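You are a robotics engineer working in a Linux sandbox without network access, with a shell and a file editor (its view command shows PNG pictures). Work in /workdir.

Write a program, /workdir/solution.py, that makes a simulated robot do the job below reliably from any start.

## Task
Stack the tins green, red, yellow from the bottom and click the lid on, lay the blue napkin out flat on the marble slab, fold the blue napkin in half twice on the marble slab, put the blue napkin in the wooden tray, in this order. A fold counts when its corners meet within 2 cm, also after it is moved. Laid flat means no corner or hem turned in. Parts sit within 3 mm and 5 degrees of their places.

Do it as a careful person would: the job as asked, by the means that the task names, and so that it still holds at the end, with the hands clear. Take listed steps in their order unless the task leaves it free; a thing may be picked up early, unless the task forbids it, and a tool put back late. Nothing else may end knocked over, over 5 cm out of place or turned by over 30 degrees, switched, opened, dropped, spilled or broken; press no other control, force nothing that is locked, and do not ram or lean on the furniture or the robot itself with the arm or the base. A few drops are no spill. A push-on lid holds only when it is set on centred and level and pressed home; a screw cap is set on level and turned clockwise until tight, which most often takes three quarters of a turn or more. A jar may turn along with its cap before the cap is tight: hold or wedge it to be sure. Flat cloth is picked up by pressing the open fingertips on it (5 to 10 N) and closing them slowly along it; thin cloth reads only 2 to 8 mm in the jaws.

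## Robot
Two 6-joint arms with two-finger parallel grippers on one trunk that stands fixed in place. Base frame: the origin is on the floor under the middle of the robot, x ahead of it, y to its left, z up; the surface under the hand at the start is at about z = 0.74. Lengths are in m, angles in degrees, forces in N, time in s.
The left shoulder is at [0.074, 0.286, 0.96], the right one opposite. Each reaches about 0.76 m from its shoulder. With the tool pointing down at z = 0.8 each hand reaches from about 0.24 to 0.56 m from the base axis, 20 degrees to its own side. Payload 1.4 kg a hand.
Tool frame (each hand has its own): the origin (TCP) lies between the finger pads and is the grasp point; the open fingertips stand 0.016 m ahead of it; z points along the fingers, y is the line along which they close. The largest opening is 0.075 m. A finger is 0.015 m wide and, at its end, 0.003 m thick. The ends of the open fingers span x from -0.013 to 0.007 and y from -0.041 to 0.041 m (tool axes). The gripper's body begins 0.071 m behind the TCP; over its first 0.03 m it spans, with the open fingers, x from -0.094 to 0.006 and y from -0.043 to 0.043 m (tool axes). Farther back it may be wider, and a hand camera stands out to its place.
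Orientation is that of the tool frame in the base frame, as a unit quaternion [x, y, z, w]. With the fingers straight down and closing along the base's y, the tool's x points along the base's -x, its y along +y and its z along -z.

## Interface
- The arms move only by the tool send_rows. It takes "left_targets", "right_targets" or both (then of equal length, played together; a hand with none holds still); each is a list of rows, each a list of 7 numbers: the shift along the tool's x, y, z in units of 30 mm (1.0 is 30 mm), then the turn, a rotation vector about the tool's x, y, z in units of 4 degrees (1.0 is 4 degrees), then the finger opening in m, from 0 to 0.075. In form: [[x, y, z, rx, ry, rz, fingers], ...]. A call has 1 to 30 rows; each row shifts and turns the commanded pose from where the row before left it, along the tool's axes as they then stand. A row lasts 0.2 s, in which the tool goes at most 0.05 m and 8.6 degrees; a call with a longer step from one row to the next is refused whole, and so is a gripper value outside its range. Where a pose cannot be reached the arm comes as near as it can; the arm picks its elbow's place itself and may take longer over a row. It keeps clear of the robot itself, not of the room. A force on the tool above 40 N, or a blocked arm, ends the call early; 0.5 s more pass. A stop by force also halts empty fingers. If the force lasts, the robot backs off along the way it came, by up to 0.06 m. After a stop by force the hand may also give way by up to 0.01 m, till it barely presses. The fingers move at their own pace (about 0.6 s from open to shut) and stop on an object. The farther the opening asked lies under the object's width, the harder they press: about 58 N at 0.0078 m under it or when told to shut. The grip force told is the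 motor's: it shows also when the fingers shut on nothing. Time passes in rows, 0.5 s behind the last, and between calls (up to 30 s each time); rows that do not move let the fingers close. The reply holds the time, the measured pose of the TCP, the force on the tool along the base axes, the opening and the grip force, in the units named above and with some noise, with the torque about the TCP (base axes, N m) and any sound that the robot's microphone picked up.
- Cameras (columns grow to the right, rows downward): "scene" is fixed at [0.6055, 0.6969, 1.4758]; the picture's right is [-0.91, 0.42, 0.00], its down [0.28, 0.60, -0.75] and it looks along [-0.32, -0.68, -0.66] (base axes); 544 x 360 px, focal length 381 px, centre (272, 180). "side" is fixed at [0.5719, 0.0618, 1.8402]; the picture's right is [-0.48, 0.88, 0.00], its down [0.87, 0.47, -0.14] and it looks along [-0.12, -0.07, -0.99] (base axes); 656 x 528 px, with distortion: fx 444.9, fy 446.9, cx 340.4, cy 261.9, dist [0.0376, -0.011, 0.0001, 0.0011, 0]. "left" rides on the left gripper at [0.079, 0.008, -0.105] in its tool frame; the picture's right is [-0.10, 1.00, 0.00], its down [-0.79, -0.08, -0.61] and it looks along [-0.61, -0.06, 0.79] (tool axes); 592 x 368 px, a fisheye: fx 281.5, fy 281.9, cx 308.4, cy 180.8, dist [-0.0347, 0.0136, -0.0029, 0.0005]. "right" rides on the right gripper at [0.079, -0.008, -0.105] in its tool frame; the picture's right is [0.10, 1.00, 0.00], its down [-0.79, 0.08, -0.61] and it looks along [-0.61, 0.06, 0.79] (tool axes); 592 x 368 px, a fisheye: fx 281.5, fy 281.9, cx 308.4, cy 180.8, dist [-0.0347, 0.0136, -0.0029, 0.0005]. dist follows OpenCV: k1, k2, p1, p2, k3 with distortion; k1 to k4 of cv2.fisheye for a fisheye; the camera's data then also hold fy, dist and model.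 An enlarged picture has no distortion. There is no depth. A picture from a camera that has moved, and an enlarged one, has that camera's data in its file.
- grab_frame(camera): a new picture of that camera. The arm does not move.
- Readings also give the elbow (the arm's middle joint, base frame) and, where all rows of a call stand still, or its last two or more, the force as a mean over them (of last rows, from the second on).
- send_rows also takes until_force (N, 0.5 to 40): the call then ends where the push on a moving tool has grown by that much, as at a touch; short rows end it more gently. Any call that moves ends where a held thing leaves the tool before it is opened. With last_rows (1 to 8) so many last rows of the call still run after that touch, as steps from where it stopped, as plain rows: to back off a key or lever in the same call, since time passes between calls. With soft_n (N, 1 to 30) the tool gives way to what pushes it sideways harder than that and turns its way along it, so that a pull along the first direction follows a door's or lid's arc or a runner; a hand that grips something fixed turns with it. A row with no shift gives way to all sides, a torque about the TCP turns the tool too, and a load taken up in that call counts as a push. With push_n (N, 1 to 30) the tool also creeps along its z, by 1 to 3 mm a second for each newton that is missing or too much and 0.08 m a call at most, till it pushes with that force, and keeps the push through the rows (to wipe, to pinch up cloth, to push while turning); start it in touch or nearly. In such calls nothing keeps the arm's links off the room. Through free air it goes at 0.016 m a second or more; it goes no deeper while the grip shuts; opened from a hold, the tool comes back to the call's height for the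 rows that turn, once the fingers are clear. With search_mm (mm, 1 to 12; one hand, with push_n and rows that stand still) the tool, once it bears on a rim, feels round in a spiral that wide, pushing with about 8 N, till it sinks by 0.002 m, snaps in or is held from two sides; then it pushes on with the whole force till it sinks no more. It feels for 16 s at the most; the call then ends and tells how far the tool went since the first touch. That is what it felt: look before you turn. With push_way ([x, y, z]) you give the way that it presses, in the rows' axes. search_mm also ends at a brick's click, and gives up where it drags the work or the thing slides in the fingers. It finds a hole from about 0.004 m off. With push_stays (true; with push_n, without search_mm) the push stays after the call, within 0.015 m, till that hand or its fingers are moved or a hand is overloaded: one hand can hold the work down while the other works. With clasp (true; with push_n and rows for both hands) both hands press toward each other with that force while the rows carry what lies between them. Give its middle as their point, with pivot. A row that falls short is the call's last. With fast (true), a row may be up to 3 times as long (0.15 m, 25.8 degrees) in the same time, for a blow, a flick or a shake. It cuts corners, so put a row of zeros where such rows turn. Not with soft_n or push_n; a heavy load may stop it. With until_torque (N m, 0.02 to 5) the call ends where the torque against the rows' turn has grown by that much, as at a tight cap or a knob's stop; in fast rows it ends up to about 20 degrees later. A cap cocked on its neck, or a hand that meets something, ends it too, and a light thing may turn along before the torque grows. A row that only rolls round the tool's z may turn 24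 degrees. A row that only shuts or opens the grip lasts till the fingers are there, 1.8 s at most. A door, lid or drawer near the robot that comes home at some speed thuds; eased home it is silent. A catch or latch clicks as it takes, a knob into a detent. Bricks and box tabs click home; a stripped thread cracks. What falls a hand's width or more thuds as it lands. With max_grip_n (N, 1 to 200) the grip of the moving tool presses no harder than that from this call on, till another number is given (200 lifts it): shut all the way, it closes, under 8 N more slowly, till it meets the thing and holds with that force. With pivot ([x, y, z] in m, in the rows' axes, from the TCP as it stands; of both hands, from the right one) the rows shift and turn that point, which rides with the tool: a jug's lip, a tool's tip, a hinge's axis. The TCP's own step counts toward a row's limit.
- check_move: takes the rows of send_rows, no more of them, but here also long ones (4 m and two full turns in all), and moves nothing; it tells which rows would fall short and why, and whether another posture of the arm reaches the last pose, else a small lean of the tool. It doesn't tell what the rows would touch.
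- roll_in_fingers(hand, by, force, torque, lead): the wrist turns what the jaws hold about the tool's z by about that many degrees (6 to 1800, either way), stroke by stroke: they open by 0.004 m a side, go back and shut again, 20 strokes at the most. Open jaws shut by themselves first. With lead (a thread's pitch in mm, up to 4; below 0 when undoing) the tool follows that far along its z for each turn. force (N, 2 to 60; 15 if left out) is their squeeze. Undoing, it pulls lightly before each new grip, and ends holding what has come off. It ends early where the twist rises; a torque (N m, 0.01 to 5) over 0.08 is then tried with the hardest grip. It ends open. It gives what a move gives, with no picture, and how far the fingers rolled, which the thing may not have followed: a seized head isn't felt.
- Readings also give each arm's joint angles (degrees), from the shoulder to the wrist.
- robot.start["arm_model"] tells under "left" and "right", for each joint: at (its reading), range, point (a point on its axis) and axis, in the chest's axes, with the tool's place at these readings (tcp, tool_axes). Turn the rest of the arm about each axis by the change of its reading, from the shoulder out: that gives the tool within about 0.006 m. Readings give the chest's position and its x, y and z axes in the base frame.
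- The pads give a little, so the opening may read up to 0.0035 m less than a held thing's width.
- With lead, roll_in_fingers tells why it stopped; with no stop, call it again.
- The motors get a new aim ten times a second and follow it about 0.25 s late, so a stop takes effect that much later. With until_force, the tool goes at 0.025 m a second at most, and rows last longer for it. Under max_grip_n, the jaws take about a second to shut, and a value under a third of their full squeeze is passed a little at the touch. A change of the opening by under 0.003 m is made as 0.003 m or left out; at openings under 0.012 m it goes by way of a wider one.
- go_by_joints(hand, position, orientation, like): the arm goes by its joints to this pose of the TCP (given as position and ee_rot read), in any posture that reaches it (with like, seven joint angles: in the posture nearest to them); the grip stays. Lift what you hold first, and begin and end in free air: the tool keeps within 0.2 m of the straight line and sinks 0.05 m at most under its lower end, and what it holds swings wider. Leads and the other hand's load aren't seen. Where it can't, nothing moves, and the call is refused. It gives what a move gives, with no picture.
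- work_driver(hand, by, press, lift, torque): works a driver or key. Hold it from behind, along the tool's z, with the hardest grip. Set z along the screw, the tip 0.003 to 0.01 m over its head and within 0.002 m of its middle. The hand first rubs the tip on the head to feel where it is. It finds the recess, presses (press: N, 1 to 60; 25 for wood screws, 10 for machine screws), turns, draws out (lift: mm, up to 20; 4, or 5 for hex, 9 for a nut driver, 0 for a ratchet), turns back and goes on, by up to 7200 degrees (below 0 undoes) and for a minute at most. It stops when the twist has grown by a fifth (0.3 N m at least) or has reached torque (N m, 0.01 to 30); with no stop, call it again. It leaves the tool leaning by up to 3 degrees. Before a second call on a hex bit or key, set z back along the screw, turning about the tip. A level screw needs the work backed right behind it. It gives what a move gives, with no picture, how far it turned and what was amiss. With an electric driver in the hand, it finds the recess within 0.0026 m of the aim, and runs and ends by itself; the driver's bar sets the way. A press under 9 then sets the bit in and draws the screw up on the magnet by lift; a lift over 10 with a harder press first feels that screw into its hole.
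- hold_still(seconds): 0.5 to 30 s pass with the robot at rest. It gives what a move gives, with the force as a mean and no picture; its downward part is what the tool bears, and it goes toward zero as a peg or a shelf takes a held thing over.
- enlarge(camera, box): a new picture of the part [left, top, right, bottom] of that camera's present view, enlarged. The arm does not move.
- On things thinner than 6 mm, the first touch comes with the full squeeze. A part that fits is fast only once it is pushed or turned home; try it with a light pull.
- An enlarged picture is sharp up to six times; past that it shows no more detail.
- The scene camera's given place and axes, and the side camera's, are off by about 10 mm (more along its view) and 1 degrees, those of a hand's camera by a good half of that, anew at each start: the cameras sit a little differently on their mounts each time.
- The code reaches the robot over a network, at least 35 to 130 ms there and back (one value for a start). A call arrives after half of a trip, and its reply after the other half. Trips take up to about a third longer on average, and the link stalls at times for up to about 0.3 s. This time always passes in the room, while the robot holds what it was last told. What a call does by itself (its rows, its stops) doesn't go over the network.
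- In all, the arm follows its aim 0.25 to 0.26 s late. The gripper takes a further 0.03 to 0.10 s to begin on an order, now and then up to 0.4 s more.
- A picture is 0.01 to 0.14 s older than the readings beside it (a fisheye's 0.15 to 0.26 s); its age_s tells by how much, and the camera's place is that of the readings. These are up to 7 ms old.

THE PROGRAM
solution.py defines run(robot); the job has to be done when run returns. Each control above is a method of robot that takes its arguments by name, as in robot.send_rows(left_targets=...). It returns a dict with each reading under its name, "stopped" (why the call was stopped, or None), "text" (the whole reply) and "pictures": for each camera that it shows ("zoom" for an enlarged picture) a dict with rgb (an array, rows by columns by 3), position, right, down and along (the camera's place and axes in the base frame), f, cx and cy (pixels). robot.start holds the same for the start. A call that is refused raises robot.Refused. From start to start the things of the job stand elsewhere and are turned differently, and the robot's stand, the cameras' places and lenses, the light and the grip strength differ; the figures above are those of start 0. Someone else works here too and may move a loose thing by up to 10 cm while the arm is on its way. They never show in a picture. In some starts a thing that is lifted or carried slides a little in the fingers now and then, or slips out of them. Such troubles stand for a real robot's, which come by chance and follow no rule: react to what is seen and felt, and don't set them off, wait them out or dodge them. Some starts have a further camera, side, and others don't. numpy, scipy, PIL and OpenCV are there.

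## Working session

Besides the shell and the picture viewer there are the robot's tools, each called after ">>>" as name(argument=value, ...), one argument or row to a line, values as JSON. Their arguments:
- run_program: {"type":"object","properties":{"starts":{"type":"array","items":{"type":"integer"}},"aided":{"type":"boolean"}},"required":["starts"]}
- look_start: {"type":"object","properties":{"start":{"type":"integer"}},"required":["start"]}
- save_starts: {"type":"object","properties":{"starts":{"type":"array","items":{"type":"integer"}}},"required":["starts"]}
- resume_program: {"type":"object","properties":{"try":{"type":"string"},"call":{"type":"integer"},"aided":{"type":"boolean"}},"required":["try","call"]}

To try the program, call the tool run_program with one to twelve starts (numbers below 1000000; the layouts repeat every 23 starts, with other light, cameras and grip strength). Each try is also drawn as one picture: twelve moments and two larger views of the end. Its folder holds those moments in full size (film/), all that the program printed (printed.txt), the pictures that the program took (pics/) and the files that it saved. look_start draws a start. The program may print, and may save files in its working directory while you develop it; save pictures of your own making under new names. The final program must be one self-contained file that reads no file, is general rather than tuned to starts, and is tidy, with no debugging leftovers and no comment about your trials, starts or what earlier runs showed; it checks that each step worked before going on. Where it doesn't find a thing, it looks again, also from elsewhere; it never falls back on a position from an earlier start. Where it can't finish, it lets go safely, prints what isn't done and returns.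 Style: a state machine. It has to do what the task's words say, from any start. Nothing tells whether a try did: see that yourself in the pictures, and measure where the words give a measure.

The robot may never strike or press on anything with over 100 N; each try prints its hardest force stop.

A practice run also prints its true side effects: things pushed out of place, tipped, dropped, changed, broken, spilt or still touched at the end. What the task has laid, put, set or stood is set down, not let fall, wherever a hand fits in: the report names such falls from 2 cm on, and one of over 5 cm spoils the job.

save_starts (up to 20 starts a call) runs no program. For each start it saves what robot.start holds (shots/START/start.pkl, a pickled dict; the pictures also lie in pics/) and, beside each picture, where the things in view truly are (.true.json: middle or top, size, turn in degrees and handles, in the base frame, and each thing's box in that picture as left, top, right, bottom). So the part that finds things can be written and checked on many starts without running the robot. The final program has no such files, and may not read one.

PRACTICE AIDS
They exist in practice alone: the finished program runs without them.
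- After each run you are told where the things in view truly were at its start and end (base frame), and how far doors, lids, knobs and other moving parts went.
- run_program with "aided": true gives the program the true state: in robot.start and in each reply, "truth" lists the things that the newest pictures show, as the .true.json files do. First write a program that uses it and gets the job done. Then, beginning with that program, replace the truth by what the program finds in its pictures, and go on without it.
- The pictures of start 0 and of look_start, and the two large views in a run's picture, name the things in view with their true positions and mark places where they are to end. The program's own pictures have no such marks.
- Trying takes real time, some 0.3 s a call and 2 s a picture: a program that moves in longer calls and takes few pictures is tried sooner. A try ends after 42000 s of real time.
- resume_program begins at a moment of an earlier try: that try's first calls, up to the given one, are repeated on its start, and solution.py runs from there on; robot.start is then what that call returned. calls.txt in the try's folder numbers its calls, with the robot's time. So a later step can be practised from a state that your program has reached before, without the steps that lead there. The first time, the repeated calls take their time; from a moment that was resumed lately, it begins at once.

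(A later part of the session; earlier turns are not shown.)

```bash
cd /workdir && cat src/f_job.py && cat exp/common.py exp/full.py exp/g.py exp/k.py dev/x.sh
```

```text
# ---------------------------------------------------------------- the job

class Job:
    """The state machine: each state is a method that returns the name of the next one."""

    def __init__(self, robot):
        self.rig = Rig(robot)
        self.tiffin = Tiffin(self.rig)
        self.napkin = Napkin(self.rig)
        self.state = "calibrate"
        self.folds, self.scrapes = 0, 0
        self.visits = collections.Counter()

    def calibrate(self):
        self.rig.locate_slab()
        self.rig.calibrate()
        return "find_parts"

    def find_parts(self):
        if self.tiffin.next is None:
            return "find_napkin"
        self.tiffin.survey()
        return "move_part"

    def move_part(self):
        self.tiffin.move_next()
        return "move_part" if self.tiffin.next else "find_napkin"

    def find_napkin(self):
        self.napkin.search()
        return self.next_for_napkin()

    def next_for_napkin(self):
        """The state that follows from how the napkin lies; a fold only counts while the napkin keeps its shape."""
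        napkin = self.napkin
        if self.folds == 2 and napkin.is_quartered():
            napkin.locate_tray()
            return "done" if napkin.is_in_tray() else "put_away"
        if self.folds == 1 and napkin.is_halved():
            return "fold_twice" if napkin.lies_ready(napkin.lane) else "centre"
        self.folds = 0
        if napkin.is_flat():
            return "fold_once" if napkin.lies_ready(napkin.home) else "centre"
        if napkin.is_nearly_flat() and self.scrapes < 3:
            return "scrape"
        if napkin.shows_near_hem():
            return "lay_flat"
        return "draw_out" if self.rig.right.distance(napkin.cloth.outline).min() < 0.62 else "fetch"

    def fetch(self):
        self.napkin.fetch()
        return "find_napkin"

    def draw_out(self):
        self.napkin.draw_out()
        return "stretch"

    def stretch(self):
        self.napkin.stretch()
        return self.next_for_napkin()

    def lay_flat(self):
        self.scrapes = 0
        self.napkin.lay_flat()
        return self.next_for_napkin()

    def scrape(self):
        self.scrapes += 1
        self.napkin.scrape()
        return self.next_for_napkin()

    def centre(self):
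        self.napkin.centre(self.napkin.lane if self.folds else self.napkin.home)
        return self.next_for_napkin()

    def fold_once(self):
        self.folds = 1 if self.napkin.fold_once() <= FOLD_TOLERANCE else 0
        return self.next_for_napkin()

    def fold_twice(self):
        self.folds = 2 if self.napkin.fold_twice() <= FOLD_TOLERANCE else 0
        return self.next_for_napkin()

    def put_away(self):
        self.napkin.put_away()
        return self.next_for_napkin()

    def make_safe(self):
        self.tiffin.put_back()
        self.napkin.put_down()

    def step(self):
        try:
            self.state = getattr(self, self.state)()
        except (Setback, self.rig.robot.Refused) as setback:
            self.note(setback)
            self.state = {"calibrate": "calibrate", "find_parts": "find_parts", "move_part": "find_parts"}.get(self.state, "find_napkin")
            with contextlib.suppress(Setback, self.rig.robot.Refused):
                self.make_safe()

    def note(self, setback):
        pass

    def run(self):
        while self.state != "done" and self.visits[self.state] < (12 if self.state in ("move_part", "change_grip") else 7):
            self.visits[self.state] += 1
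            self.step()


def run(robot):
    Job(robot).run()
mm=lambda x:(np.array(x)*1e3).round().astype(int).tolist()
def runno(): return int(os.getcwd().split('/runs/')[1][:3])
def truec(rig):
    sl=rig.slab; return sl.centre+(np.array(tru('blue napkin')['own_corners'])-SPY.truth['marble slab']['top'])@yawed(sl.yaw).T
def spread4(tag=''):
    if 'blue napkin' not in SPY.truth: return
    c=np.array(tru('blue napkin')['own_corners']); d=cdist(c,c)[np.triu_indices(4,1)]; log('SPREAD',tag,mm(d[d<0.15]),mm(c-[0,0,0.75]),'top',mm(tru('blue napkin')['top_z']-0.75))
MOMENTS={}
def moment(run,ck,call=None):
    for l in open(f'/workdir/runs/{run}/calls.txt'):
        if l.split()[0]==str(call or ck): MOMENTS[float(l.split()[1])]=(run,ck,call or ck)
def auto(f):
    global run
    def run(robot):
        k=min(MOMENTS,key=lambda k:abs(k-robot.start['time'])); job=quick(robot,*MOMENTS[k]); log('FROM',MOMENTS[k])
        try: f(job,job.rig,job.napkin)
        except Exception: log(traceback.format_exc())
        log('END')
_ra=ClothHands.lay_hem
def _ra2(h,ways,onward):
    if 'blue napkin' in SPY.truth: c=truec(h.rig); log('  landed',[(mm(a.tip-w[:3,3]),a.pose[:3,2].round(2).tolist(),mm((c-a.tip)[norm(c-a.tip)<0.08])) for a,w in ways.items()])
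    _ra(h,ways,onward); spread4('released')
    for a,w in ways.items(): h.rig.snapshot(a,ring(w[:3,3],0.08))
ClothHands.lay_hem=_ra2
STOP=()
def main(job):
    while job.state!='done' and job.visits[job.state]<12 and job.state not in STOP:
        s=job.state; job.visits[s]+=1; job.step()
        if s in('fold_once','turn_strip','fold_twice','turn_packet','put_away'):
            fixed('scene',job.napkin.cloth.centre,0.14 if s in('fold_once','turn_strip') else 0.1,s); spread4(s)
            if ONCE and (s=='put_away' or not job.folds and job.state!='find_napkin'): break
ONCE=True
def onward(job,rig,n): job.state='find_napkin'; main(job)
moment('054_start15',286)
moment('076_start15',343)
moment('077_start15',343,354)
def relc(rig,tag,ref=2):
    c=truec(rig); d=cdist(c,c).max(); log('REL',tag,mm(c-at_height(c[ref],rig.slab.centre[2])),'max3',mm(d),'max2',mm(cdist(c[:,:2],c[:,:2]).max()),'ref',mm(c[ref,:2]),'top',mm(tru('blue napkin')['top_z']-0.75))
_wrap(ClothHands,'smooth',lambda *a:spread4('smoothed'))
moment('086_start15',353)
moment('088_start15',316)
_rel=ClothHands.release
def _rel2(h,arms): arms=list(arms); log('  release at',[round(a.opening*1e3,1) for a in arms]); _rel(h,arms)
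ClothHands.release=_rel2
def moment2(run,ck,run2,call):
    for l in open(f'/workdir/runs/{run2}/calls.txt'):
        if l.split()[0]==str(call): MOMENTS[float(l.split()[1])]=(run,ck,call)
moment2('088_start15',316,'091_start15',349)
def rec(tag,rig,**k):
    if 'blue napkin' in SPY.truth: pickle.dump(dict(tag=tag,n=SPY.n,true=truec(rig),tips={a.name:a.pose for a in rig.arms},jaws={a.name:a.opening for a in rig.arms},**k),open('rec.pkl','ab'))
_fold=Napkin.fold
def _fold2(n,bites,routes,layers):
    rec('before',n.rig,layers=layers,est=n.cloth.corners,bites={a.name:(b.edge,b.inward) for a,b in bites.items()},routes={a.name:r for a,r in routes.items()},sw=[s.tints for s in n.swatches]); log('  est-true',mm(n.cloth.corners-truec(n.rig)[cdist(n.cloth.corners,truec(n.rig)).argmin(1)]) if layers==1 and 'blue napkin' in SPY.truth else '')
    _fold(n,bites,routes,layers); rec('after',n.rig)
Napkin.fold=_fold2
_wrap(ClothHands,'pinch',lambda h,*a:rec('pinched',h.rig))
_wrap(Swatch,'find',lambda s,r,views,guess,legs,*a:rec('find',JOB[0].rig,guess=guess,legs=legs,tints=s.tints,found=r,est=JOB[0].napkin.cloth.corners))
_wrap(Napkin,'put_away',lambda n,r:n.find_corner(n.swatches[2],1))
FOLD_TOLERANCE=np.inf; LIMIT=2000
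FOLD_TOLERANCE=np.inf
auto(onward)
FOLD_TOLERANCE=np.inf
moment('099_start15',295)
PP={}
def f(job,rig,n):
    r=runno(); h=n.hands; c=n.cloth.corners
    PP.update({113:dict(adv=0.55,pre=2.5,dip=2),114:dict(adv=0.5,pre=4,dip=2),115:dict(adv=0.55,pre=2.5,dip=5)}[r])
    _,bites,routes=n.plan_fold(c[[0,3]],c[1:3],{rig.left:1,rig.right:0},1)
    for b in bites.values(): b.dip=np.radians(PP['dip'])
    t0=truec(rig)
    def st(*a,**k):
        if h.holders: log('ST',[(mm(a.tip-b.middle),round(float(np.degrees(a.pose[2,1]*np.sign(a.pose[:3,1]@b.inward))),1),round(a.opening*1e3,1)) for a,b in bites.items()],mm(truec(rig)-t0))
    _wrap(Rig,'send',st)
    h.pinch(bites)
auto(f)
#!/bin/bash
cd /workdir; dev/mkexp.sh src/*.py dev/hooks.py dev/jobhooks.py dev/clothhooks.py "$@"
```

```bash
cd /workdir && cat src/b1_view.py src/b3_napkin.py
```

```text
# ---------------------------------------------------------------- pictures

class View:
    """A picture with its lens and the pose from which it was taken."""

    def __init__(self, picture, balance=(1, 1, 1)):
        self.rgb = np.asarray(picture["rgb"] * np.asarray(balance), np.float32)
        self.glare = 240 * balance[0]
        self.size = np.array(self.rgb.shape[1::-1])
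        self.focal = np.array([picture["f"], picture.get("fy", picture["f"])])
        self.centre = np.array([picture["cx"], picture["cy"]]) - 0.5
        self.fisheye = [*picture["dist"][::-1], 1] if picture.get("model") == "fisheye" else None
        axes = np.c_[picture["right"], picture["down"], picture["along"]]
        self.frame = pose(turn(rotvec_of(axes)), picture["position"])
        self.free = np.ones(self.rgb.shape[:2], np.uint8)

    @property
    def eye(self):
        return self.frame[:3, 3]

    def pixels(self, local):
        if self.fisheye is None:
            return local[..., :2] / np.maximum(local[..., 2:], 1e-3) * self.focal + self.centre
        angle = np.arctan2(norm(local[..., :2]), local[..., 2])
        bent = angle * np.polyval(self.fisheye, angle ** 2)
        return unit(local[..., :2]) * bent[..., None] * self.focal + self.centre

    def project(self, points):
        return self.pixels(apply(inverse(self.frame), points))

    def rays(self, pixels):
        """Directions in the camera's axes."""
        plane = (np.asarray(pixels, float) - self.centre) / self.focal
        if self.fisheye is None:
            return unit(at_height(plane, 1.0))
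        angles = np.linspace(0, 1.5, 400)
        angle = np.interp(norm(plane), angles * np.polyval(self.fisheye, angles ** 2), angles)
        return at_height(unit(plane) * np.sin(angle)[..., None], np.cos(angle))

    def read(self, pixels, image=None):
        image = self.rgb if image is None else image
        places = np.clip(pixels, -9, 3e4).astype(np.float32).reshape(-1, pixels.shape[-2], 2)
        return cv2.remap(image, places, None, cv2.INTER_LINEAR).reshape(pixels.shape[:-1] + image.shape[2:])

    def sample(self, points, image=None):
        return self.read(self.project(points), image)

    def shows(self, points):
        return self.sample(points, self.free) > 0

    def cover(self, points):
        """Marks what lies behind the convex body with these corners as hidden."""
        local = apply(inverse(self.frame), points)
        local = local[local[:, 2] > 0.01]
        if len(local) > 2:
            cv2.fillConvexPoly(self.free, cv2.convexHull(self.pixels(local).round().astype(np.int32)), 0)


class Plan:
    """A square grid on a level plane, for looking at pictures from above."""

    def __init__(self, centre, reach, cell):
        self.cell = cell
        self.origin = np.asarray(centre) - [reach, reach, 0]
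        count = int(round(2 * reach / cell)) + 1
        self.points = self.place(np.dstack(np.meshgrid(np.arange(count), np.arange(count))))

    def place(self, cells):
        return self.origin + level(np.asarray(cells) * self.cell)

    def cells(self, points):
        return (points - self.origin)[..., :2] / self.cell

    def best(self, score):
        return self.points[np.unravel_index(np.argmax(score), score.shape)]


def peak_offset(before, peak, after):
    """Where the parabola through three samples has its top, from the middle one."""
    return 0.5 * (before - after) / np.minimum(before - 2 * peak + after, -1e-9)


# ---------------------------------------------------------------- the slab and the fingertips

def looks_like_marble(rgb):
    red, green, blue = np.moveaxis(rgb, -1, 0)
    return (blue > 0.64 * red) & (blue < 1.1 * red) & (green > 105) & (green > 0.8 * red)


def looks_like_wood(rgb):
    red, green, blue = np.moveaxis(rgb, -1, 0)
    return (blue < 0.62 * red) & (red > 70) & (green > 0.58 * red) & (green < 0.95 * red)


def best_square(plan, votes, side):
    """The square with most votes inside and fewest around it, after its score (1 at best)."""
    best = (-np.inf, None)
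    for yaw in np.radians(np.arange(-45, 45, 3)):
        patch = Plan(np.zeros(3), round(0.9 * side / plan.cell) * plan.cell, plan.cell)
        beyond = Square(np.zeros(3), yaw, side).beyond(patch.points)
        inside, around = beyond < 0, (beyond >= 0) & (beyond < 0.08 * side)
        score = cv2.filter2D(votes, -1, (inside / inside.sum() - around / around.sum()) / 2)
        if score.max() > best[0]:
            best = (score.max(), Square(plan.best(score), yaw, side))
    return best


def find_slab(view):
    """The slab's rough place in a view, and how well a marble square on wood fits there."""
    plan = Plan([0.45, 0.0, TABLE_HEIGHT + SLAB_THICKNESS], 0.8, 0.008)
    rgb = view.sample(plan.points)
    return best_square(plan, (looks_like_marble(rgb) * 1.0 - looks_like_wood(rgb)) * view.shows(plan.points), SLAB_SIDE)


def slab_edges(view, slab, doubt):
    """Rays to the slab's top edges, sought within doubt (radians): rows of side number and direction."""
    found = [np.zeros((0, 4))]
    steps = np.arange(-2 * int(doubt * view.focal[0]) - 36, 2 * int(doubt * view.focal[0]) + 37) / 2
    for side in range(4):
        out, along = slab.outward([side, side + 1])
        edge = slab.centre + slab.side * (out / 2 + np.linspace(-0.475, 0.475, 50)[:, None] * along)
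        start = view.project(edge)
        across = unit(view.project(edge + 0.002 * along) - start)[:, ::-1] * [1, -1]
        across *= np.sign(np.sum(across * (view.project(edge + 0.002 * out) - start), 1))[:, None]
        scan = start[:, None] + across[:, None] * steps[:, None]
        rgb = view.read(scan)
        smooth = ndimage.uniform_filter1d(rgb, 8, axis=1)
        fall = -ndimage.gaussian_filter1d(rgb[..., 2], 1.6, axis=1, order=1)
        likely = ((fall > 4) & (fall > np.roll(fall, 1, 1)) & (fall >= np.roll(fall, -1, 1))
                  & np.roll(looks_like_marble(smooth), 8, 1) & np.roll(looks_like_wood(smooth), -26, 1)
                  & (ndimage.minimum_filter1d(view.read(scan, view.free), 25, axis=1) > 0))
        likely[:, :30] = likely[:, -30:] = False
        rows = np.flatnonzero(likely.any(1))
        if len(rows) < 8:
            continue
        at = np.argmax(fall * likely, 1)[rows]
        offset = steps[at] + peak_offset(fall[rows, at - 1], fall[rows, at], fall[rows, at + 1]) / 2
        rays = view.rays(start[rows] + across[rows] * offset[:, None])
        first, second = np.triu_indices(len(rays), 4)
        in_line = np.abs(unit(np.cross(rays[first], rays[second])) @ rays.T) < 0.0015
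        rays = rays[in_line[in_line.sum(1).argmax()]]
        if len(rays) >= 8:
            found.append(np.c_[np.full(len(rays), side), rays])
    return np.concatenate(found)


def edge_misfit(frame, edges, slab):
    """The angles by which edge rays from a camera pose miss the slab's edges, in units of their noise."""
    out, along = slab.outward(edges[:, 0]), slab.outward(edges[:, 0] + 1)
    normals = unit(np.cross(slab.centre + slab.side / 2 * out - frame[:3, 3], along))
    return np.sum(normals * (edges[:, 1:] @ frame[:3, :3].T), 1) / 0.002


def white_balance(views, slab):
    """Gains for the colour channels that give the marble its usual tint."""
    rgb = np.array([view.sample(Plan(slab.centre, 0.12, 0.01).points) for view in views])
    rgb = rgb[looks_like_marble(rgb) & (rgb.max(-1) < 245)]
    return MARBLE_TINT / np.median(rgb / rgb[:, 1:2], axis=0)


def find_fingertips(view, expected):
    """Rays to the two dark fingertips seen against the slab near the expected pixels, or None."""
    grey = cv2.GaussianBlur(view.rgb.mean(2), (0, 0), 1.0)
    reach = int(0.16 * view.focal[0])
    tips = []
    for column, row in expected.round().astype(int):
        left, top = max(column - reach, 0), max(row - reach, 0)
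        patch = grey[top:row + reach, left:column + reach]
        bright, dark = np.percentile(patch, [70, 1])
        if dark > 0.6 * bright:
            return None
        labels, _ = ndimage.label(patch < (bright + dark) / 2)
        rows, columns = np.nonzero(labels == np.bincount(labels[-1], labels[-1] > 0).argmax())
        if rows.min() < 3:
            return None
        end = rows <= rows.min() + 0.008 * view.focal[0]
        tips.append([left + columns[end].mean(), top + rows.min() - 0.5])
    return view.rays(tips)


# ---------------------------------------------------------------- seeing the napkin and the tray

def looks_like_tray(rgb):
    red, green, blue = np.moveaxis(rgb, -1, 0)
    return (green - blue < 0.49 * (red - blue)) & (red > 1.25 * blue) & (green > 0.42 * red) & (red > 40)


def find_tray(view, around):
    """The tray's place near a point, on that level, and how well a reddish square fits there."""
    plan = Plan(around, 0.3, 0.002)
    rgb = view.sample(plan.points)
    napkin = morph(blueness(rgb) > 0.16, cv2.MORPH_CLOSE, 8)
    votes = np.where(looks_like_tray(rgb) | napkin, 1.0 - 0.3 * napkin, -1.0 * (looks_like_wood(rgb) | looks_like_marble(rgb)))
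    return best_square(plan, votes * view.shows(plan.points), TRAY_SIDE)


def blueness(rgb):
    return np.log((rgb[..., 2] + 12) / (rgb[..., 0] + 12))


def morph(mask, operation, radius):
    kernel = cv2.getStructuringElement(cv2.MORPH_ELLIPSE, (2 * radius + 1, 2 * radius + 1))
    return cv2.morphologyEx(mask.astype(np.uint8), operation, kernel) > 0


def weave_of(blue, mask):
    """The local direction of the check, as complex numbers with four times its bearing."""
    down, across = np.gradient(cv2.GaussianBlur(blue.astype(np.float32), (0, 0), 2))
    weights = np.hypot(down, across) * morph(mask, cv2.MORPH_ERODE, 4)
    angles = 4 * np.arctan2(down, across)
    real, imaginary, total = (cv2.GaussianBlur(weights * part, (0, 0), 14) for part in (np.cos(angles), np.sin(angles), 1))
    return (real + 1j * imaginary) / (total + 1e-4)


def fit_line(points, start, end, doubt=0.02):
    """Shifts the ends of a stretch sideways, by about doubt at most, onto the line that most of the points follow."""
    along = unit(level(end - start))
    across = np.cross(UP, along)
    shares = (points - start) @ along / norm(level(end - start))
    shifts = consensus(np.c_[1 - shares, shares], (points - start) @ across, np.ones(len(points)), np.full(2, doubt), 0.003)
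    return np.array([start, end]) + shifts[:, None] * across


def legs_of(corners):
    """For each corner of a four-sided figure, the directions of its sides: lengthwise, then across."""
    return unit(corners[[[1, 3], [0, 2], [3, 1], [2, 0]]] - corners[:, None])


class Cloth:
    """The napkin's silhouette on a plan with millimetre cells, pieced together from views."""

    def __init__(self, plan, views):
        self.plan, self.views = plan, views
        shown, blue, stripes = np.zeros((3, *plan.points.shape[:2]), bool)
        for view in views:
            rgb, fresh = view.sample(plan.points), view.shows(plan.points) & ~shown
            tint = cv2.GaussianBlur(blueness(rgb), (0, 0), 1)
            blue |= morph(fresh & (tint > 0.16) & (rgb[..., 2] > rgb[..., 0] + 14), cv2.MORPH_OPEN, 1)
            stripes |= fresh & (tint > -0.115) & (rgb[..., 0] < view.glare)
            shown |= fresh
        stripes = morph(stripes & morph(blue, cv2.MORPH_DILATE, 9), cv2.MORPH_OPEN, 2)
        labels, _ = ndimage.label(ndimage.binary_fill_holes(morph(blue | stripes, cv2.MORPH_CLOSE, 9)))
        self.mask = mask = (labels > 0) & (labels == np.bincount(labels.ravel(), blue.ravel()).argmax())
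        self.share = mask.sum() * (plan.cell / NAPKIN_SIDE) ** 2
        if self.share < 0.03:
            raise Setback("the napkin is not in sight")
        self.centre = plan.points[mask].mean(0)
        self.hidden = plan.points[morph(mask, cv2.MORPH_DILATE, 12) & ~shown][::40]
        columns, rows = cv2.findContours(mask.astype(np.uint8), cv2.RETR_EXTERNAL, cv2.CHAIN_APPROX_NONE)[0][0][::3, 0].T
        border, weave = plan.points[rows, columns], weave_of(blue, mask)[rows, columns]
        inward = unit(np.cross(np.roll(border, -6, 0) - np.roll(border, 6, 0), UP))
        behind, ahead = (unit(level(np.roll(border, steps, 0) - border)) for steps in (12, -12))
        hemness, *leg_fits = (np.real(weave * np.exp(-4j * bearing(way))) for way in (inward, behind, ahead))
        cornerness = np.maximum(np.min(leg_fits, axis=0), 0) * np.cross(behind, ahead)[:, 2]
        in_view = morph(shown, cv2.MORPH_ERODE, 6)[rows, columns]
        if in_view.sum() < 20:
            raise Setback("the napkin's edge is not in sight")
        self.outline, self.inward, self.hemness, self.cornerness = (part[in_view] for part in (border, inward, hemness, cornerness))

    def near_hem(self):
        """The right and left end of the longest straight hem that faces the robot."""
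        facing = (self.inward[:, 0] > 0.6) & (self.hemness > 0.2)
        if facing.sum() >= 20:
            points = self.outline[facing]
            start, end = fit_line(points, *(np.median(points, 0) + [[0, -0.15, 0], [0, 0.15, 0]]), 0.08)
            along = unit(end - start)
            places, offsets = np.array([along, np.cross(along, UP)]) @ (self.outline - start).T
            hem = places[facing & (np.abs(offsets) < 0.012) & (np.abs(self.inward @ along) < 0.4)]
            if len(hem) >= 20:
                places = places[(np.abs(offsets) < 0.015) & (places > hem.min() - 0.025) & (places < hem.max() + 0.025)]
                return start + np.array([[places.min()], [places.max()]]) * along
        return np.array([self.centre, self.centre])

    def corners(self):
        """The corners of the best four-sided figure: near right, far right, far left, near left."""
        box = self.plan.place(cv2.boxPoints(cv2.minAreaRect(self.plan.cells(self.outline).astype(np.float32))))
        box = at_height(box[np.argsort(bearing(box - box.mean(0)))], self.centre[2])
        lines = []
        for start, end in zip(box, np.roll(box, -1, 0)):
            inward = np.cross(UP, unit(end - start))
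            points = self.outline[(self.inward @ inward > 0.8) & ((self.outline - start) @ inward < 0.05)]
            lines.append(np.cross(*at_height(fit_line(points, start, end), 1.0)))
        crossings = np.cross(np.roll(lines, 1, 0), lines)
        crossings = at_height(crossings / crossings[:, 2:], self.centre[2])
        return np.array([self.sharpen(*corner) for corner in zip(crossings, legs_of(crossings))])

    def sharpen(self, corner, legs):
        """Moves a corner to where the stretches of the outline next to it would meet."""
        for _ in range(2):
            places = ((self.outline - corner) @ np.linalg.pinv(legs)).T
            beside = (np.abs(places) < 0.015) & (np.abs(places[::-1] - 0.025) < 0.011)
            corner = corner + (np.array([np.median(np.r_[off[near], 0]) for off, near in zip(places, beside)]) + 0.0007) @ legs
        return corner

    def gaps(self, points):
        """How far points lie from the outline."""
        return cdist(points[:, :2], self.outline[:, :2]).min(1)


class Swatch:
    """The look of the napkin at one of its corners, by which that corner is found again."""

    def __init__(self, views, corner, legs):
        self.tints = self.sample(views, corner, legs, -15, 48)

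    @staticmethod
    def sample(views, corner, legs, first, last):
        """The tints on a millimetre grid along a corner's legs."""
        points = corner + np.dstack(np.meshgrid(*[np.arange(first, last) / 1000] * 2)) @ legs
        tints = np.select([view.shows(points) for view in views], [blueness(view.sample(points)) for view in views])
        return cv2.GaussianBlur(np.clip(tints, -0.18, 0.3).astype(np.float32), (0, 0), 1.5)

    def find(self, views, guess, legs, reach, margin):
        """The corner's place within reach (mm) of a guess, and how well it fits; margin (mm) is the bare ground round it."""
        area = self.sample(views, guess, legs, -margin - reach, 48 + reach)
        fits = cv2.matchTemplate(area, self.tints[15 - margin:, 15 - margin:], cv2.TM_CCOEFF_NORMED)
        _, fit, _, cell = cv2.minMaxLoc(fits)
        return guess + (np.array(cell) - reach) / 1000 @ legs, fit
```

```bash
cd /workdir && cat src/c_rig.py
```

```text
# ---------------------------------------------------------------- the arms

# Balls that wrap the hand: x, y, z from the shut fingertips, the share of the opening that adds to y, and the radius.
HAND_BALLS = np.array([[x, side * y, z, side / 2, radius]
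                       for x, y, z, radius in [(-0.003, 0.001, -0.012, 0.012), (-0.014, 0.003, -0.042, 0.021),
                                               (-0.015, 0.008, -0.078, 0.025), (-0.07, 0.008, -0.078, 0.025)]
                       for side in (-1, 1)] + [[0.083, 0, -0.128, 0, 0.025], [-0.044, 0, -0.11, 0, 0.05]])
ARM_RADII = np.r_[HAND_BALLS[:, 4], 0.045, 0.045, 0.05, 0.045, 0.045, 0.055, 0.045, 0.045, 0.055]
NO_ARM = np.zeros((len(ARM_RADII), 3))
OPEN_FINGERTIPS = np.array([[0.0064, -0.039, -0.001], [0.0064, 0.039, -0.001]])
FINGER_SHAPE = np.array([[0.009, -0.002, 0.002], [0.009, 0.006, 0.002], [-0.008, -0.002, 0.002],
                         [-0.06, -0.002, -0.085], [0.004, -0.002, -0.085], [0.004, 0.03, -0.085]])
PALM_SHAPE = np.array(list(itertools.product((-0.094, 0.008), (-0.046, 0.046), (-0.08, -0.117))))


def arms_apart(balls, others):
    squares = np.sum(balls ** 2, -1)[..., None] + np.sum(others ** 2, -1)[..., None, :] - 2 * balls @ np.swapaxes(others, -1, -2)
    return (np.sqrt(np.abs(squares)) - ARM_RADII[:, None] - ARM_RADII).min((-1, -2))


class Arm:
    """One arm: its readings, what it was last told, and how its true pose differs from the read one."""

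    # Spreads of the calibrated errors: joint zeros, sag per N m, the camera's mount and the arm's.
    SPREAD = np.r_[np.radians([0.6, 0.6, 0.6, 3, 2.5, 3]), np.radians([0.01, 0.04, 0.04, 0.3, 0.3, 0.3]),
                   [0.008] * 3, np.radians([0.5] * 3), [0.004] * 3, np.radians([0.3, 1.0, 0.1])]
    SAG = np.radians([0, 0.14, 0, 0.35, 0.7, 0])
    PLAY = np.radians(0.12)

    def __init__(self, name, start):
        self.name = name
        chest = pose(np.array(start["chest axes"]).T, start["chest position"])
        self.chain = Chain(start["arm_model"][name], chest)
        self.lens = View(start["pictures"][name])
        self.mount = inverse(self.chain.tool) @ self.lens.frame
        self.errors = np.zeros(len(self.SPREAD))
        self.play = np.zeros(6)
        self.balance = np.ones(3, np.float32)
        self.read(start)
        self.aim = self.angles
        self.jaw = self.opening

    def read(self, reply):
        axes = Rotation.from_quat(reply[self.name + "_ee_rot"]).as_matrix()
        self.angles = self.chain.solve(pose(axes, reply[self.name + "_position"] + TIP_AHEAD * axes[:, 2]))[0]
        self.opening = float(np.clip(reply[self.name + "_opening"], 0, JAW_OPEN))
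        self.squeeze = reply[self.name + "_finger_force"]
        self.force = np.array(reply.get(self.name + "_mean force", reply[self.name + "_wrist_force"]))

    def _bend(self, angles, errors):
        """True minus read joint angles."""
        hand = self.chain.forward(angles) @ np.array([-0.04, 0, -0.12, 1])
        return errors[:6] + (self.SAG + errors[6:12]) * self.chain.torques(angles, hand[..., :3], -10 * UP)

    def _stand(self, errors):
        """How the whole arm is displaced; the readings are about right in the home posture."""
        home = self.chain.forward(self.chain.home + self._bend(self.chain.home, errors))
        return shifted(small_pose(errors[18:]), self.chain.tool[:3, 3]) @ pose(np.eye(3), -home[:3, 3])

    def true_pose(self, angles, errors=None, play=None):
        errors = self.errors if errors is None else errors
        bent = angles + self._bend(angles, errors) + (self.play if play is None else play)
        return self._stand(errors) @ self.chain.forward(bent)

    def camera_in_hand(self, errors=None):
        errors = self.errors if errors is None else errors
        return self.mount @ small_pose(errors[12:18])

    def solve(self, target):
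        """The joint readings at which the hand truly has a pose, and the degrees of room there."""
        angles, room = self.chain.solve(inverse(self._stand(self.errors)) @ target)
        angles = angles - self._bend(angles, self.errors) - self.play
        return angles, np.minimum(self.chain.solve(self.chain.forward(angles))[1], room + 2)

    @property
    def pose(self):
        return self.true_pose(self.angles)

    @property
    def tip(self):
        return self.pose[:3, 3]

    def shifted_aims(self, shifts):
        return self.solve(shifted(self.true_pose(self.aim), shifts))[0]

    def rows(self, track, openings):
        """The rows for send_rows that lead through a list of joint aims."""
        poses = self.chain.forward(track) @ pose(np.eye(3), -TIP_AHEAD * UP)
        steps = inverse(poses[:-1]) @ poses[1:]
        return np.c_[steps[:, :3, 3] / 0.03, np.degrees(rotvec_of(steps[:, :3, :3])) / 4, np.broadcast_to(openings, len(steps))]

    def outward(self, point):
        return bearing(point - self.chain.foot)

    def distance(self, point):
        return norm(level(point - self.chain.foot))

    def balls(self, angles, opening=None):
        """The middles of balls with ARM_RADII that wrap the arm, from the fingertips to the shoulder."""
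        points, axes = self.chain.joints(angles)
        shoulder, elbow, knuckle, wrist = np.moveaxis(points[..., 1:5, :], -2, 0)
        motor = wrist - 0.06 * self.chain.signs[4] * axes[..., 4, :]
        limbs = np.stack([motor, wrist, *np.linspace(knuckle, elbow, 4), *np.linspace(elbow, shoulder, 4)[1:]], -2)
        hand = HAND_BALLS[:, :3] + HAND_BALLS[:, 3:4] * [0, self.opening if opening is None else opening, 0]
        return np.concatenate([apply(self.true_pose(angles), hand), limbs], -2)


class Rig:
    """Both arms with their cameras, and what they have to keep clear of."""

    def __init__(self, robot):
        self.robot = robot
        self.arms = self.left, self.right = [Arm(name, robot.start) for name in HANDS]
        self.slab, self.tray = None, None
        self.posts = {"mast": (2 * UP, 0.04)}
        self.sounds = ""
        self.random = np.random.default_rng(0)

    def other(self, arm):
        return self.right if arm is self.left else self.left

    def nearer(self, point):
        return min(self.arms, key=lambda arm: arm.distance(point))

    @property
    def table(self):
        return TABLE_HEIGHT if self.slab is None else self.slab.centre[2] - SLAB_THICKNESS

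    def on_surface(self, points):
        heights = SLAB_THICKNESS * (self.slab.beyond(level(points)) < 0)
        if self.tray is not None:
            beyond = self.tray.beyond(level(points))
            heights = np.select([beyond < -TRAY_WALL, beyond < 0], [TRAY_FLOOR, TRAY_HEIGHT], heights)
        return at_height(points, self.table + heights)

    # ------------------------------------------------------------ keeping clear

    def clearance(self, arm, angles, opening=JAW_OPEN, ignore=(), other_balls=None):
        """The least distance of the arm from the table, the robot and the upright things in posts."""
        balls, other = arm.balls(angles, opening), self.other(arm)
        others = other.balls(other.angles) if other_balls is None else other_balls
        hand, both_radii = slice(len(HAND_BALLS)), ARM_RADII[:, None] + ARM_RADII
        past_trunk = np.where(LEFT, np.abs(balls), balls) - np.abs(arm.chain.foot) - [0.11, 0.12, -0.05]
        gaps = [(balls[..., 4:, 2] - ARM_RADII[4:]).min(-1) - self.table - TRAY_HEIGHT + 0.004,
                arms_apart(balls, others),
                (norm(balls[..., hand, None, :] - balls[..., None, -3:, :]) - both_radii[hand, -3:]).min((-1, -2)) - 0.015,
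                (norm(np.maximum(past_trunk, 0)) - ARM_RADII)[..., :-3].min(-1)]
        for name, (top, radius) in self.posts.items():
            if name not in ignore:
                beside, above = norm(level(balls - top)) - radius, balls[..., 2] - top[2]
                gaps.append((np.hypot(np.maximum(beside, 0), np.maximum(above, 0)) - ARM_RADII).min(-1))
        return np.min(gaps, axis=0)

    def strain(self, arm, targets, opening, ignore=(), other_balls=None):
        """A cost for poses: small in easy reach, infinite out of reach or too close to something."""
        angles, room = arm.solve(targets)
        clear = self.clearance(arm, angles, opening, ignore, other_balls)
        cost = np.maximum(12 - room, 0) / 12 + np.maximum(0.025 - clear, 0) / 0.025
        return np.where((room > 2) & (clear > 0.004), cost, np.inf)

    @staticmethod
    def cheapest_route(arm, options, costs, start):
        """Picks one pose from each row of options so that costs and joint travel are least; returns poses and cost."""
        totals, previous, choices = np.zeros(1), arm.solve(start)[0][None], []
        for angles, cost in zip(arm.solve(options)[0], costs):
            ways = totals + 10 * cdist(angles, previous, "sqeuclidean")
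            totals, previous = ways.min(1) + cost, angles
            choices.append(ways.argmin(1))
        picks = [totals.argmin()]
        for choice in choices[:0:-1]:
            picks.insert(0, choice[picks[0]])
        return options[np.arange(len(options)), picks], totals.min()

    # ------------------------------------------------------------ moving

    def note(self, reply):
        for arm in self.arms:
            arm.read(reply)
        self.sounds += " ".join(line for line in reply["text"].splitlines() if line.startswith("heard"))

    def wait(self, seconds=0.5):
        self.note(self.robot.hold_still(seconds=seconds))

    def send(self, tracks, jaws=None):
        """Plays one list of joint aims per arm, a row each; a step that is too long for a row is halved."""
        tracks = {arm: np.array([arm.aim, *track]) for arm, track in tracks.items()}
        rows = {arm: arm.rows(track, (jaws or {}).get(arm, arm.jaw)) for arm, track in tracks.items()}
        too_long = np.any([(norm(steps[:, :3]) > 1.63) | (norm(steps[:, 3:6]) > 2.1) for steps in rows.values()], axis=0)
        if too_long.any():
            long = np.flatnonzero(too_long)
            return self.send({arm: np.insert(track[1:], long, (track[long] + track[long + 1]) / 2, 0) for arm, track in tracks.items()},
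                             {arm: np.repeat(steps[:, 6], 1 + too_long) for arm, steps in rows.items()})
        for first in range(0, len(too_long), 30):
            reply = self.robot.send_rows(**{arm.name + "_targets": rows[arm][first:first + 30].tolist() for arm in rows})
            self.note(reply)
            for arm, track in tracks.items():
                arm.aim, arm.jaw = track[:first + 31][-1], rows[arm][:first + 30][-1, 6]
            if reply["stopped"] or "out of reach" in reply["text"]:
                for arm in tracks:
                    arm.aim = arm.angles
                raise Setback(f"the arm was stopped: {reply['stopped'] or 'out of reach'}")

    def swing(self, goals, pace=0.045):
        """Moves arms straight in joint space."""
        count = 1
        while True:
            tracks = {arm: np.linspace(arm.aim, goal, count + 1) for arm, goal in goals.items()}
            steps = [gap(arm.chain.forward(track[:-1]), arm.chain.forward(track[1:])) for arm, track in tracks.items()]
            excess = max(max(way.max() / pace, angle.max() / 8) for way, angle in steps)
            if excess <= 1:
                return self.send({arm: track[1:] for arm, track in tracks.items()})
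            count = int(np.ceil(count * excess))

    def follow(self, routes, pace=0.03):
        """Moves hands together along straight lines through lists of poses; pace is in metres a row."""
        routes = {arm: np.array([arm.true_pose(arm.aim), *route]) for arm, route in routes.items()}
        needs = [np.maximum(way / pace, angle / 7) for way, angle in (gap(r[:-1], r[1:]) for r in routes.values())]
        counts = np.maximum(np.ceil(np.max(needs, axis=0)), 1).astype(int)
        tracks = {}
        for arm, route in routes.items():
            poses = np.concatenate([blend(a, b, np.arange(1, n + 1) / n) for a, b, n in zip(route, route[1:], counts)])
            angles, room = arm.solve(poses)
            if room.min() < -12:
                raise Setback(f"the {arm.name} arm cannot follow its way")
            tracks[arm] = np.clip(angles, *arm.chain.limits.T)
        self.send(tracks)

    def go(self, arm, target, pace=0.03):
        self.follow({arm: [target]}, pace)

    def travel(self, arm, target, opening=JAW_OPEN):
        """Takes an empty hand to a pose, by a detour if something is in the way."""
        goal, widest = arm.solve(target)[0], max(opening, arm.opening)
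        arm.jaw = opening
        need = min(0.025, self.clearance(arm, np.array([arm.angles, goal]), widest).min() - 0.003)
        if self.clearance(arm, np.linspace(arm.angles, goal, 25), widest).min() < need:
            middle = (arm.angles + goal) / 2
            vias = middle + self.random.normal(size=(200, 6)) * np.linspace(0.1, 0.6, 200)[:, None]
            vias, room = arm.chain.solve(arm.chain.forward(vias))
            vias = vias[room > 3]
            ways = np.concatenate([np.linspace(arm.angles, vias, 14), np.linspace(vias, goal, 14)])
            clear = self.clearance(arm, ways, widest).min(0)
            if clear.max() < min(need, 0.003):
                raise Setback(f"no free way for the {arm.name} arm")
            self.swing({arm: vias[np.argmax(np.minimum(clear, need) - 0.002 * norm(vias - middle))]})
        self.swing({arm: goal})

    def settle(self, targets, within=0.001, tries=8):
        """Nudges the aims until the joints' friction and sag no longer keep the hands off their poses."""
        for _ in range(tries):
            aims = {}
            for arm, target in targets.items():
                way, angle = gap(arm.pose, target)
                if way > within or angle > 1.0:
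                    aims[arm] = arm.aim + np.clip(arm.solve(target)[0] - arm.angles, -0.03, 0.03)
            if not aims:
                break
            self.swing(aims)

    def press(self, forces, rows=2, air=0.0):
        """Goes through a gap of air, then shifts the aims so that the soft joints add these forces at the fingertips."""
        tracks = {}
        for arm, force in forces.items():
            touch = arm.shifted_aims(air * unit(force))
            tracks[arm] = np.linspace(touch, touch + arm.chain.torques(arm.angles, arm.tip, force) / JOINT_STIFFNESS, rows + 1)
        self.send(tracks)

    def set_jaws(self, openings):
        self.send({arm: [arm.aim] for arm in openings}, openings)

    def rest_pose(self, arm):
        side = np.sign(arm.chain.foot[1])
        return hand_pose(at_height(arm.chain.foot + 0.27 * heading(0.7 * side), 1.03), 0.7 * side, 0.4)

    def rest(self, arm):
        if gap(arm.pose, self.rest_pose(arm))[0] > 0.03:
            self.travel(arm, self.rest_pose(arm))

    # ------------------------------------------------------------ looking

    def sight(self, arm, poses, points):
        """Which points the camera would see, past its open fingers and the other arm, from hand poses."""
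        cameras = poses @ arm.camera_in_hand()
        local = apply(inverse(cameras), points)
        across, down = np.moveaxis(local[..., :2] / np.maximum(local[..., 2:], 1e-3), -1, 0)
        past_fingers = (down < -0.16 + 0.7 * np.clip(np.abs(across) - 0.35, 0, 0.6)) | ((np.abs(across) < 0.18) & (down < 0.2))
        other = self.other(arm)
        eyes = cameras[..., None, :3, 3]
        balls = other.balls(other.angles) - eyes
        rays = unit(points - eyes)
        along = np.maximum(rays @ np.swapaxes(balls, -1, -2), 0)
        past_arm = (norm(balls)[..., None, :] ** 2 - along ** 2 > ARM_RADII ** 2)[..., 2:].all(-1)
        return past_fingers & past_arm & (np.abs(across) < 1.0) & (down > -1.05)

    def lookouts(self, arm, middle, heights, count=6000):
        """Reachable, clear hand poses around a point, and their joint angles."""
        random = self.random.uniform
        swing = arm.outward(middle) + random(-0.7, 0.7, count)
        tips = at_height(arm.chain.foot + random(0.15, 0.62, (count, 1)) * heading(swing), self.table + random(*heights, count))
        poses = hand_pose(tips, swing + random(-1.8, 1.8, count), random(0, 0.9, count), swing + random(-1.2, 1.2, count))
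        poses = poses[(arm.chain.solve(poses)[1] > 7) & (tips[:, 0] > 0.24) & (np.abs(swing) < 1.2)]
        angles = arm.solve(poses)[0]
        clear = self.clearance(arm, angles) > 0.03
        return poses[clear], angles[clear]

    def go_look(self, arm, points, steepness=1.0, away_from=None):
        """Takes an open hand to where its camera sees the points at about that sine of slope, and returns the view."""
        poses, angles = self.lookouts(arm, points.mean(0), (0.14, 0.45))
        eyes = (poses @ arm.camera_in_hand())[:, :3, 3]
        score = (4 * self.sight(arm, poses, points).mean(1) - 2 * np.abs(unit(eyes[:, None] - points)[..., 2] - steepness).mean(1)
                 - 0.05 * np.abs(angles - arm.angles).max(1))
        if away_from is not None:
            score += 3 * np.minimum(norm(eyes - away_from), 0.2)
        best = np.argsort(-score)[:30]
        direct = self.clearance(arm, np.linspace(arm.angles, angles[best], 12)[2:]).min(0) > 0.025
        for choice in best[np.argsort(-score[best] - 0.3 * direct)][::10]:
            with contextlib.suppress(Setback):
                self.travel(arm, poses[choice])
                return self.look(arm, points)
        raise Setback(f"the {arm.name} arm cannot get to where it would see")

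    def snapshot(self, arm, points):
        """An enlarged picture from a hand's camera that takes in the points, with the robot masked out."""
        self.wait()
        lens = arm.lens
        lens.frame = arm.pose @ arm.camera_in_hand()
        pixels = np.clip(lens.project(points), [60, 0], lens.size - [60, 0])
        low = np.minimum(pixels.min(0), lens.size - 100)
        box = np.r_[low, np.maximum(pixels.max(0), low + [100, 40])]
        view = View(self.robot.enlarge(camera=arm.name, box=[int(v) for v in box])["pictures"]["zoom"], arm.balance)
        view.frame = lens.frame
        view.cover(apply(arm.pose, PALM_SHAPE))
        for side in (-1, 1):
            view.cover(apply(arm.pose, (FINGER_SHAPE + [0, arm.opening / 2, 0]) * [1, side, 1]))
        other = self.other(arm)
        for middle, radius in zip(other.balls(other.angles), ARM_RADII):
            view.cover(middle + ring(0, radius) @ turn_onto(UP, middle - view.eye).T)
        return view

    def register(self, arm, view, spread, doubts):
        """Corrects a view's pose, and the arm's play with it, by the slab's edges; returns those edges."""
        def camera(play):
            return arm.true_pose(arm.angles, play=play) @ arm.camera_in_hand()

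        for doubt in doubts:
            edges = slab_edges(view, self.slab, doubt)
            arm.play = least_squares(lambda play: np.r_[edge_misfit(camera(play), edges, self.slab), play / spread],
                                     np.zeros(6), loss="soft_l1", x_scale=0.01).x
            view.frame = camera(arm.play)
        return edges

    def look(self, arm, points):
        arm.play = np.zeros(6)
        view = self.snapshot(arm, points)
        self.register(arm, view, Arm.PLAY, [0.02])
        return view

    # ------------------------------------------------------------ calibrating

    def locate_slab(self):
        """Finds the slab roughly, from the hands' present places or else from others."""
        for swing in (None, 0.0, -0.6, 0.6):
            if swing is not None:
                self.swing({arm: arm.solve(hand_pose(at_height(arm.chain.foot + 0.27 * heading(swing), 1.0), swing, 0.25))[0]
                            for arm in self.arms})
            cameras = HANDS + ("scene",)
            views = [View(self.robot.grab_frame(camera=name)["pictures"][name]) for name in cameras]
            score, slab = max((find_slab(view) for view in views), key=lambda found: found[0])
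            if score > 0.45:
                self.slab = slab
                return
        raise Setback("the marble slab is not in sight")

    def measure_fingertips(self, arm):
        """Holds the open fingers in front of the slab and returns the rays to their tips."""
        poses, angles = self.lookouts(arm, self.slab.centre, (0.12, 0.2))
        eyes = (poses @ arm.camera_in_hand())[:, None, :3, 3]
        rays = unit(apply(poses, OPEN_FINGERTIPS) - eyes)
        behind = eyes + rays * (self.slab.centre[2] - eyes[..., 2:]) / np.minimum(rays[..., 2:], -0.01)
        order = np.argsort(self.slab.beyond(behind).max(1) + 0.02 * np.abs(angles - arm.angles).max(1))
        for choice in order[:40:10]:
            self.travel(arm, poses[choice])
            tips = apply(arm.pose, OPEN_FINGERTIPS)
            view = self.snapshot(arm, apply(arm.pose, ring(0, 0.058)))
            rays = find_fingertips(view, view.project(tips))
            if rays is not None:
                return rays
        raise Setback(f"the {arm.name} fingertips cannot be made out")

    def sight_slab(self, arm, count=10):
        """Views the slab from postures that differ much; returns joint angles, view and edge rays for each."""
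        outline = self.slab.outline(8)
        poses, angles = self.lookouts(arm, self.slab.centre, (0.12, 0.35))
        seen = self.sight(arm, poses, outline).mean(1)
        good = seen >= min(0.6, np.percentile(seen, 90))
        poses, angles, chosen = poses[good], angles[good], [seen[good].argmax()]
        weights = np.array([2, 2, 1.5, 2, 2, 0.7])
        while len(chosen) < count:
            chosen.append(norm((angles[:, None] - angles[chosen]) * weights).min(1).argmax())
        sightings = []
        while chosen:
            nearest = min(chosen, key=lambda i: np.abs(angles[i] - arm.angles).max())
            chosen.remove(nearest)
            self.travel(arm, poses[nearest])
            view = self.snapshot(arm, Square(self.slab.centre, self.slab.yaw, SLAB_SIDE + 0.08).outline(4))
            edges = self.register(arm, view, 0.06, [0.13, 0.05, 0.012])
            arm.play = np.zeros(6)
            if len(set(edges[:, 0])) >= 3:
                sightings.append((arm.angles, view, edges))
        if len(sightings) < 6:
            raise Setback(f"the {arm.name} camera saw too little of the slab")
        return list(zip(*sightings))

    def calibrate(self):
        """Fits both arms' errors and the slab's place to views of the slab and of the fingertips."""
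        angles, views, edges, tips = {}, {}, {}, {}
        for arm in self.arms:
            self.rest(self.other(arm))
            angles[arm], views[arm], edges[arm] = self.sight_slab(arm)
            tips[arm] = self.measure_fingertips(arm)
        spread = np.r_[0.05, 0.05, 0.003, 0.1, Arm.SPREAD, Arm.SPREAD]

        def unpack(values):
            values = values * spread
            slab = Square(self.slab.centre + values[:3], self.slab.yaw + values[3], SLAB_SIDE)
            return slab, dict(zip(self.arms, values[4:].reshape(2, -1)))

        def cameras(arm, errors):
            return arm.true_pose(np.array(angles[arm]), errors[arm]) @ arm.camera_in_hand(errors[arm])

        def misfit(values):
            slab, errors = unpack(values)
            parts = [values]
            for arm in self.arms:
                rays = unit(apply(inverse(arm.camera_in_hand(errors[arm])), OPEN_FINGERTIPS))
                parts.append((rays - tips[arm]).ravel() / 0.002)
                parts += [edge_misfit(camera, seen, slab) / 2 for camera, seen in zip(cameras(arm, errors), edges[arm])]
            return np.concatenate(parts)

        values = np.zeros(len(spread))
        for doubt in (0.015, 0.006, 0.004):
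            values = least_squares(misfit, values, loss="soft_l1", max_nfev=25, ftol=1e-4).x
            slab, errors = unpack(values)
            for arm in self.arms:
                for view, camera in zip(views[arm], cameras(arm, errors)):
                    view.frame = camera
                edges[arm] = [slab_edges(view, slab, doubt) for view in views[arm]]
        if np.median(np.abs(misfit(values))) > 0.7 or min(sum(map(len, edges[arm])) for arm in self.arms) < 500:
            raise Setback("the views of the slab do not agree")
        self.slab = slab
        for arm in self.arms:
            arm.errors = errors[arm]
            arm.balance = arm.balance * white_balance(views[arm], slab)
```

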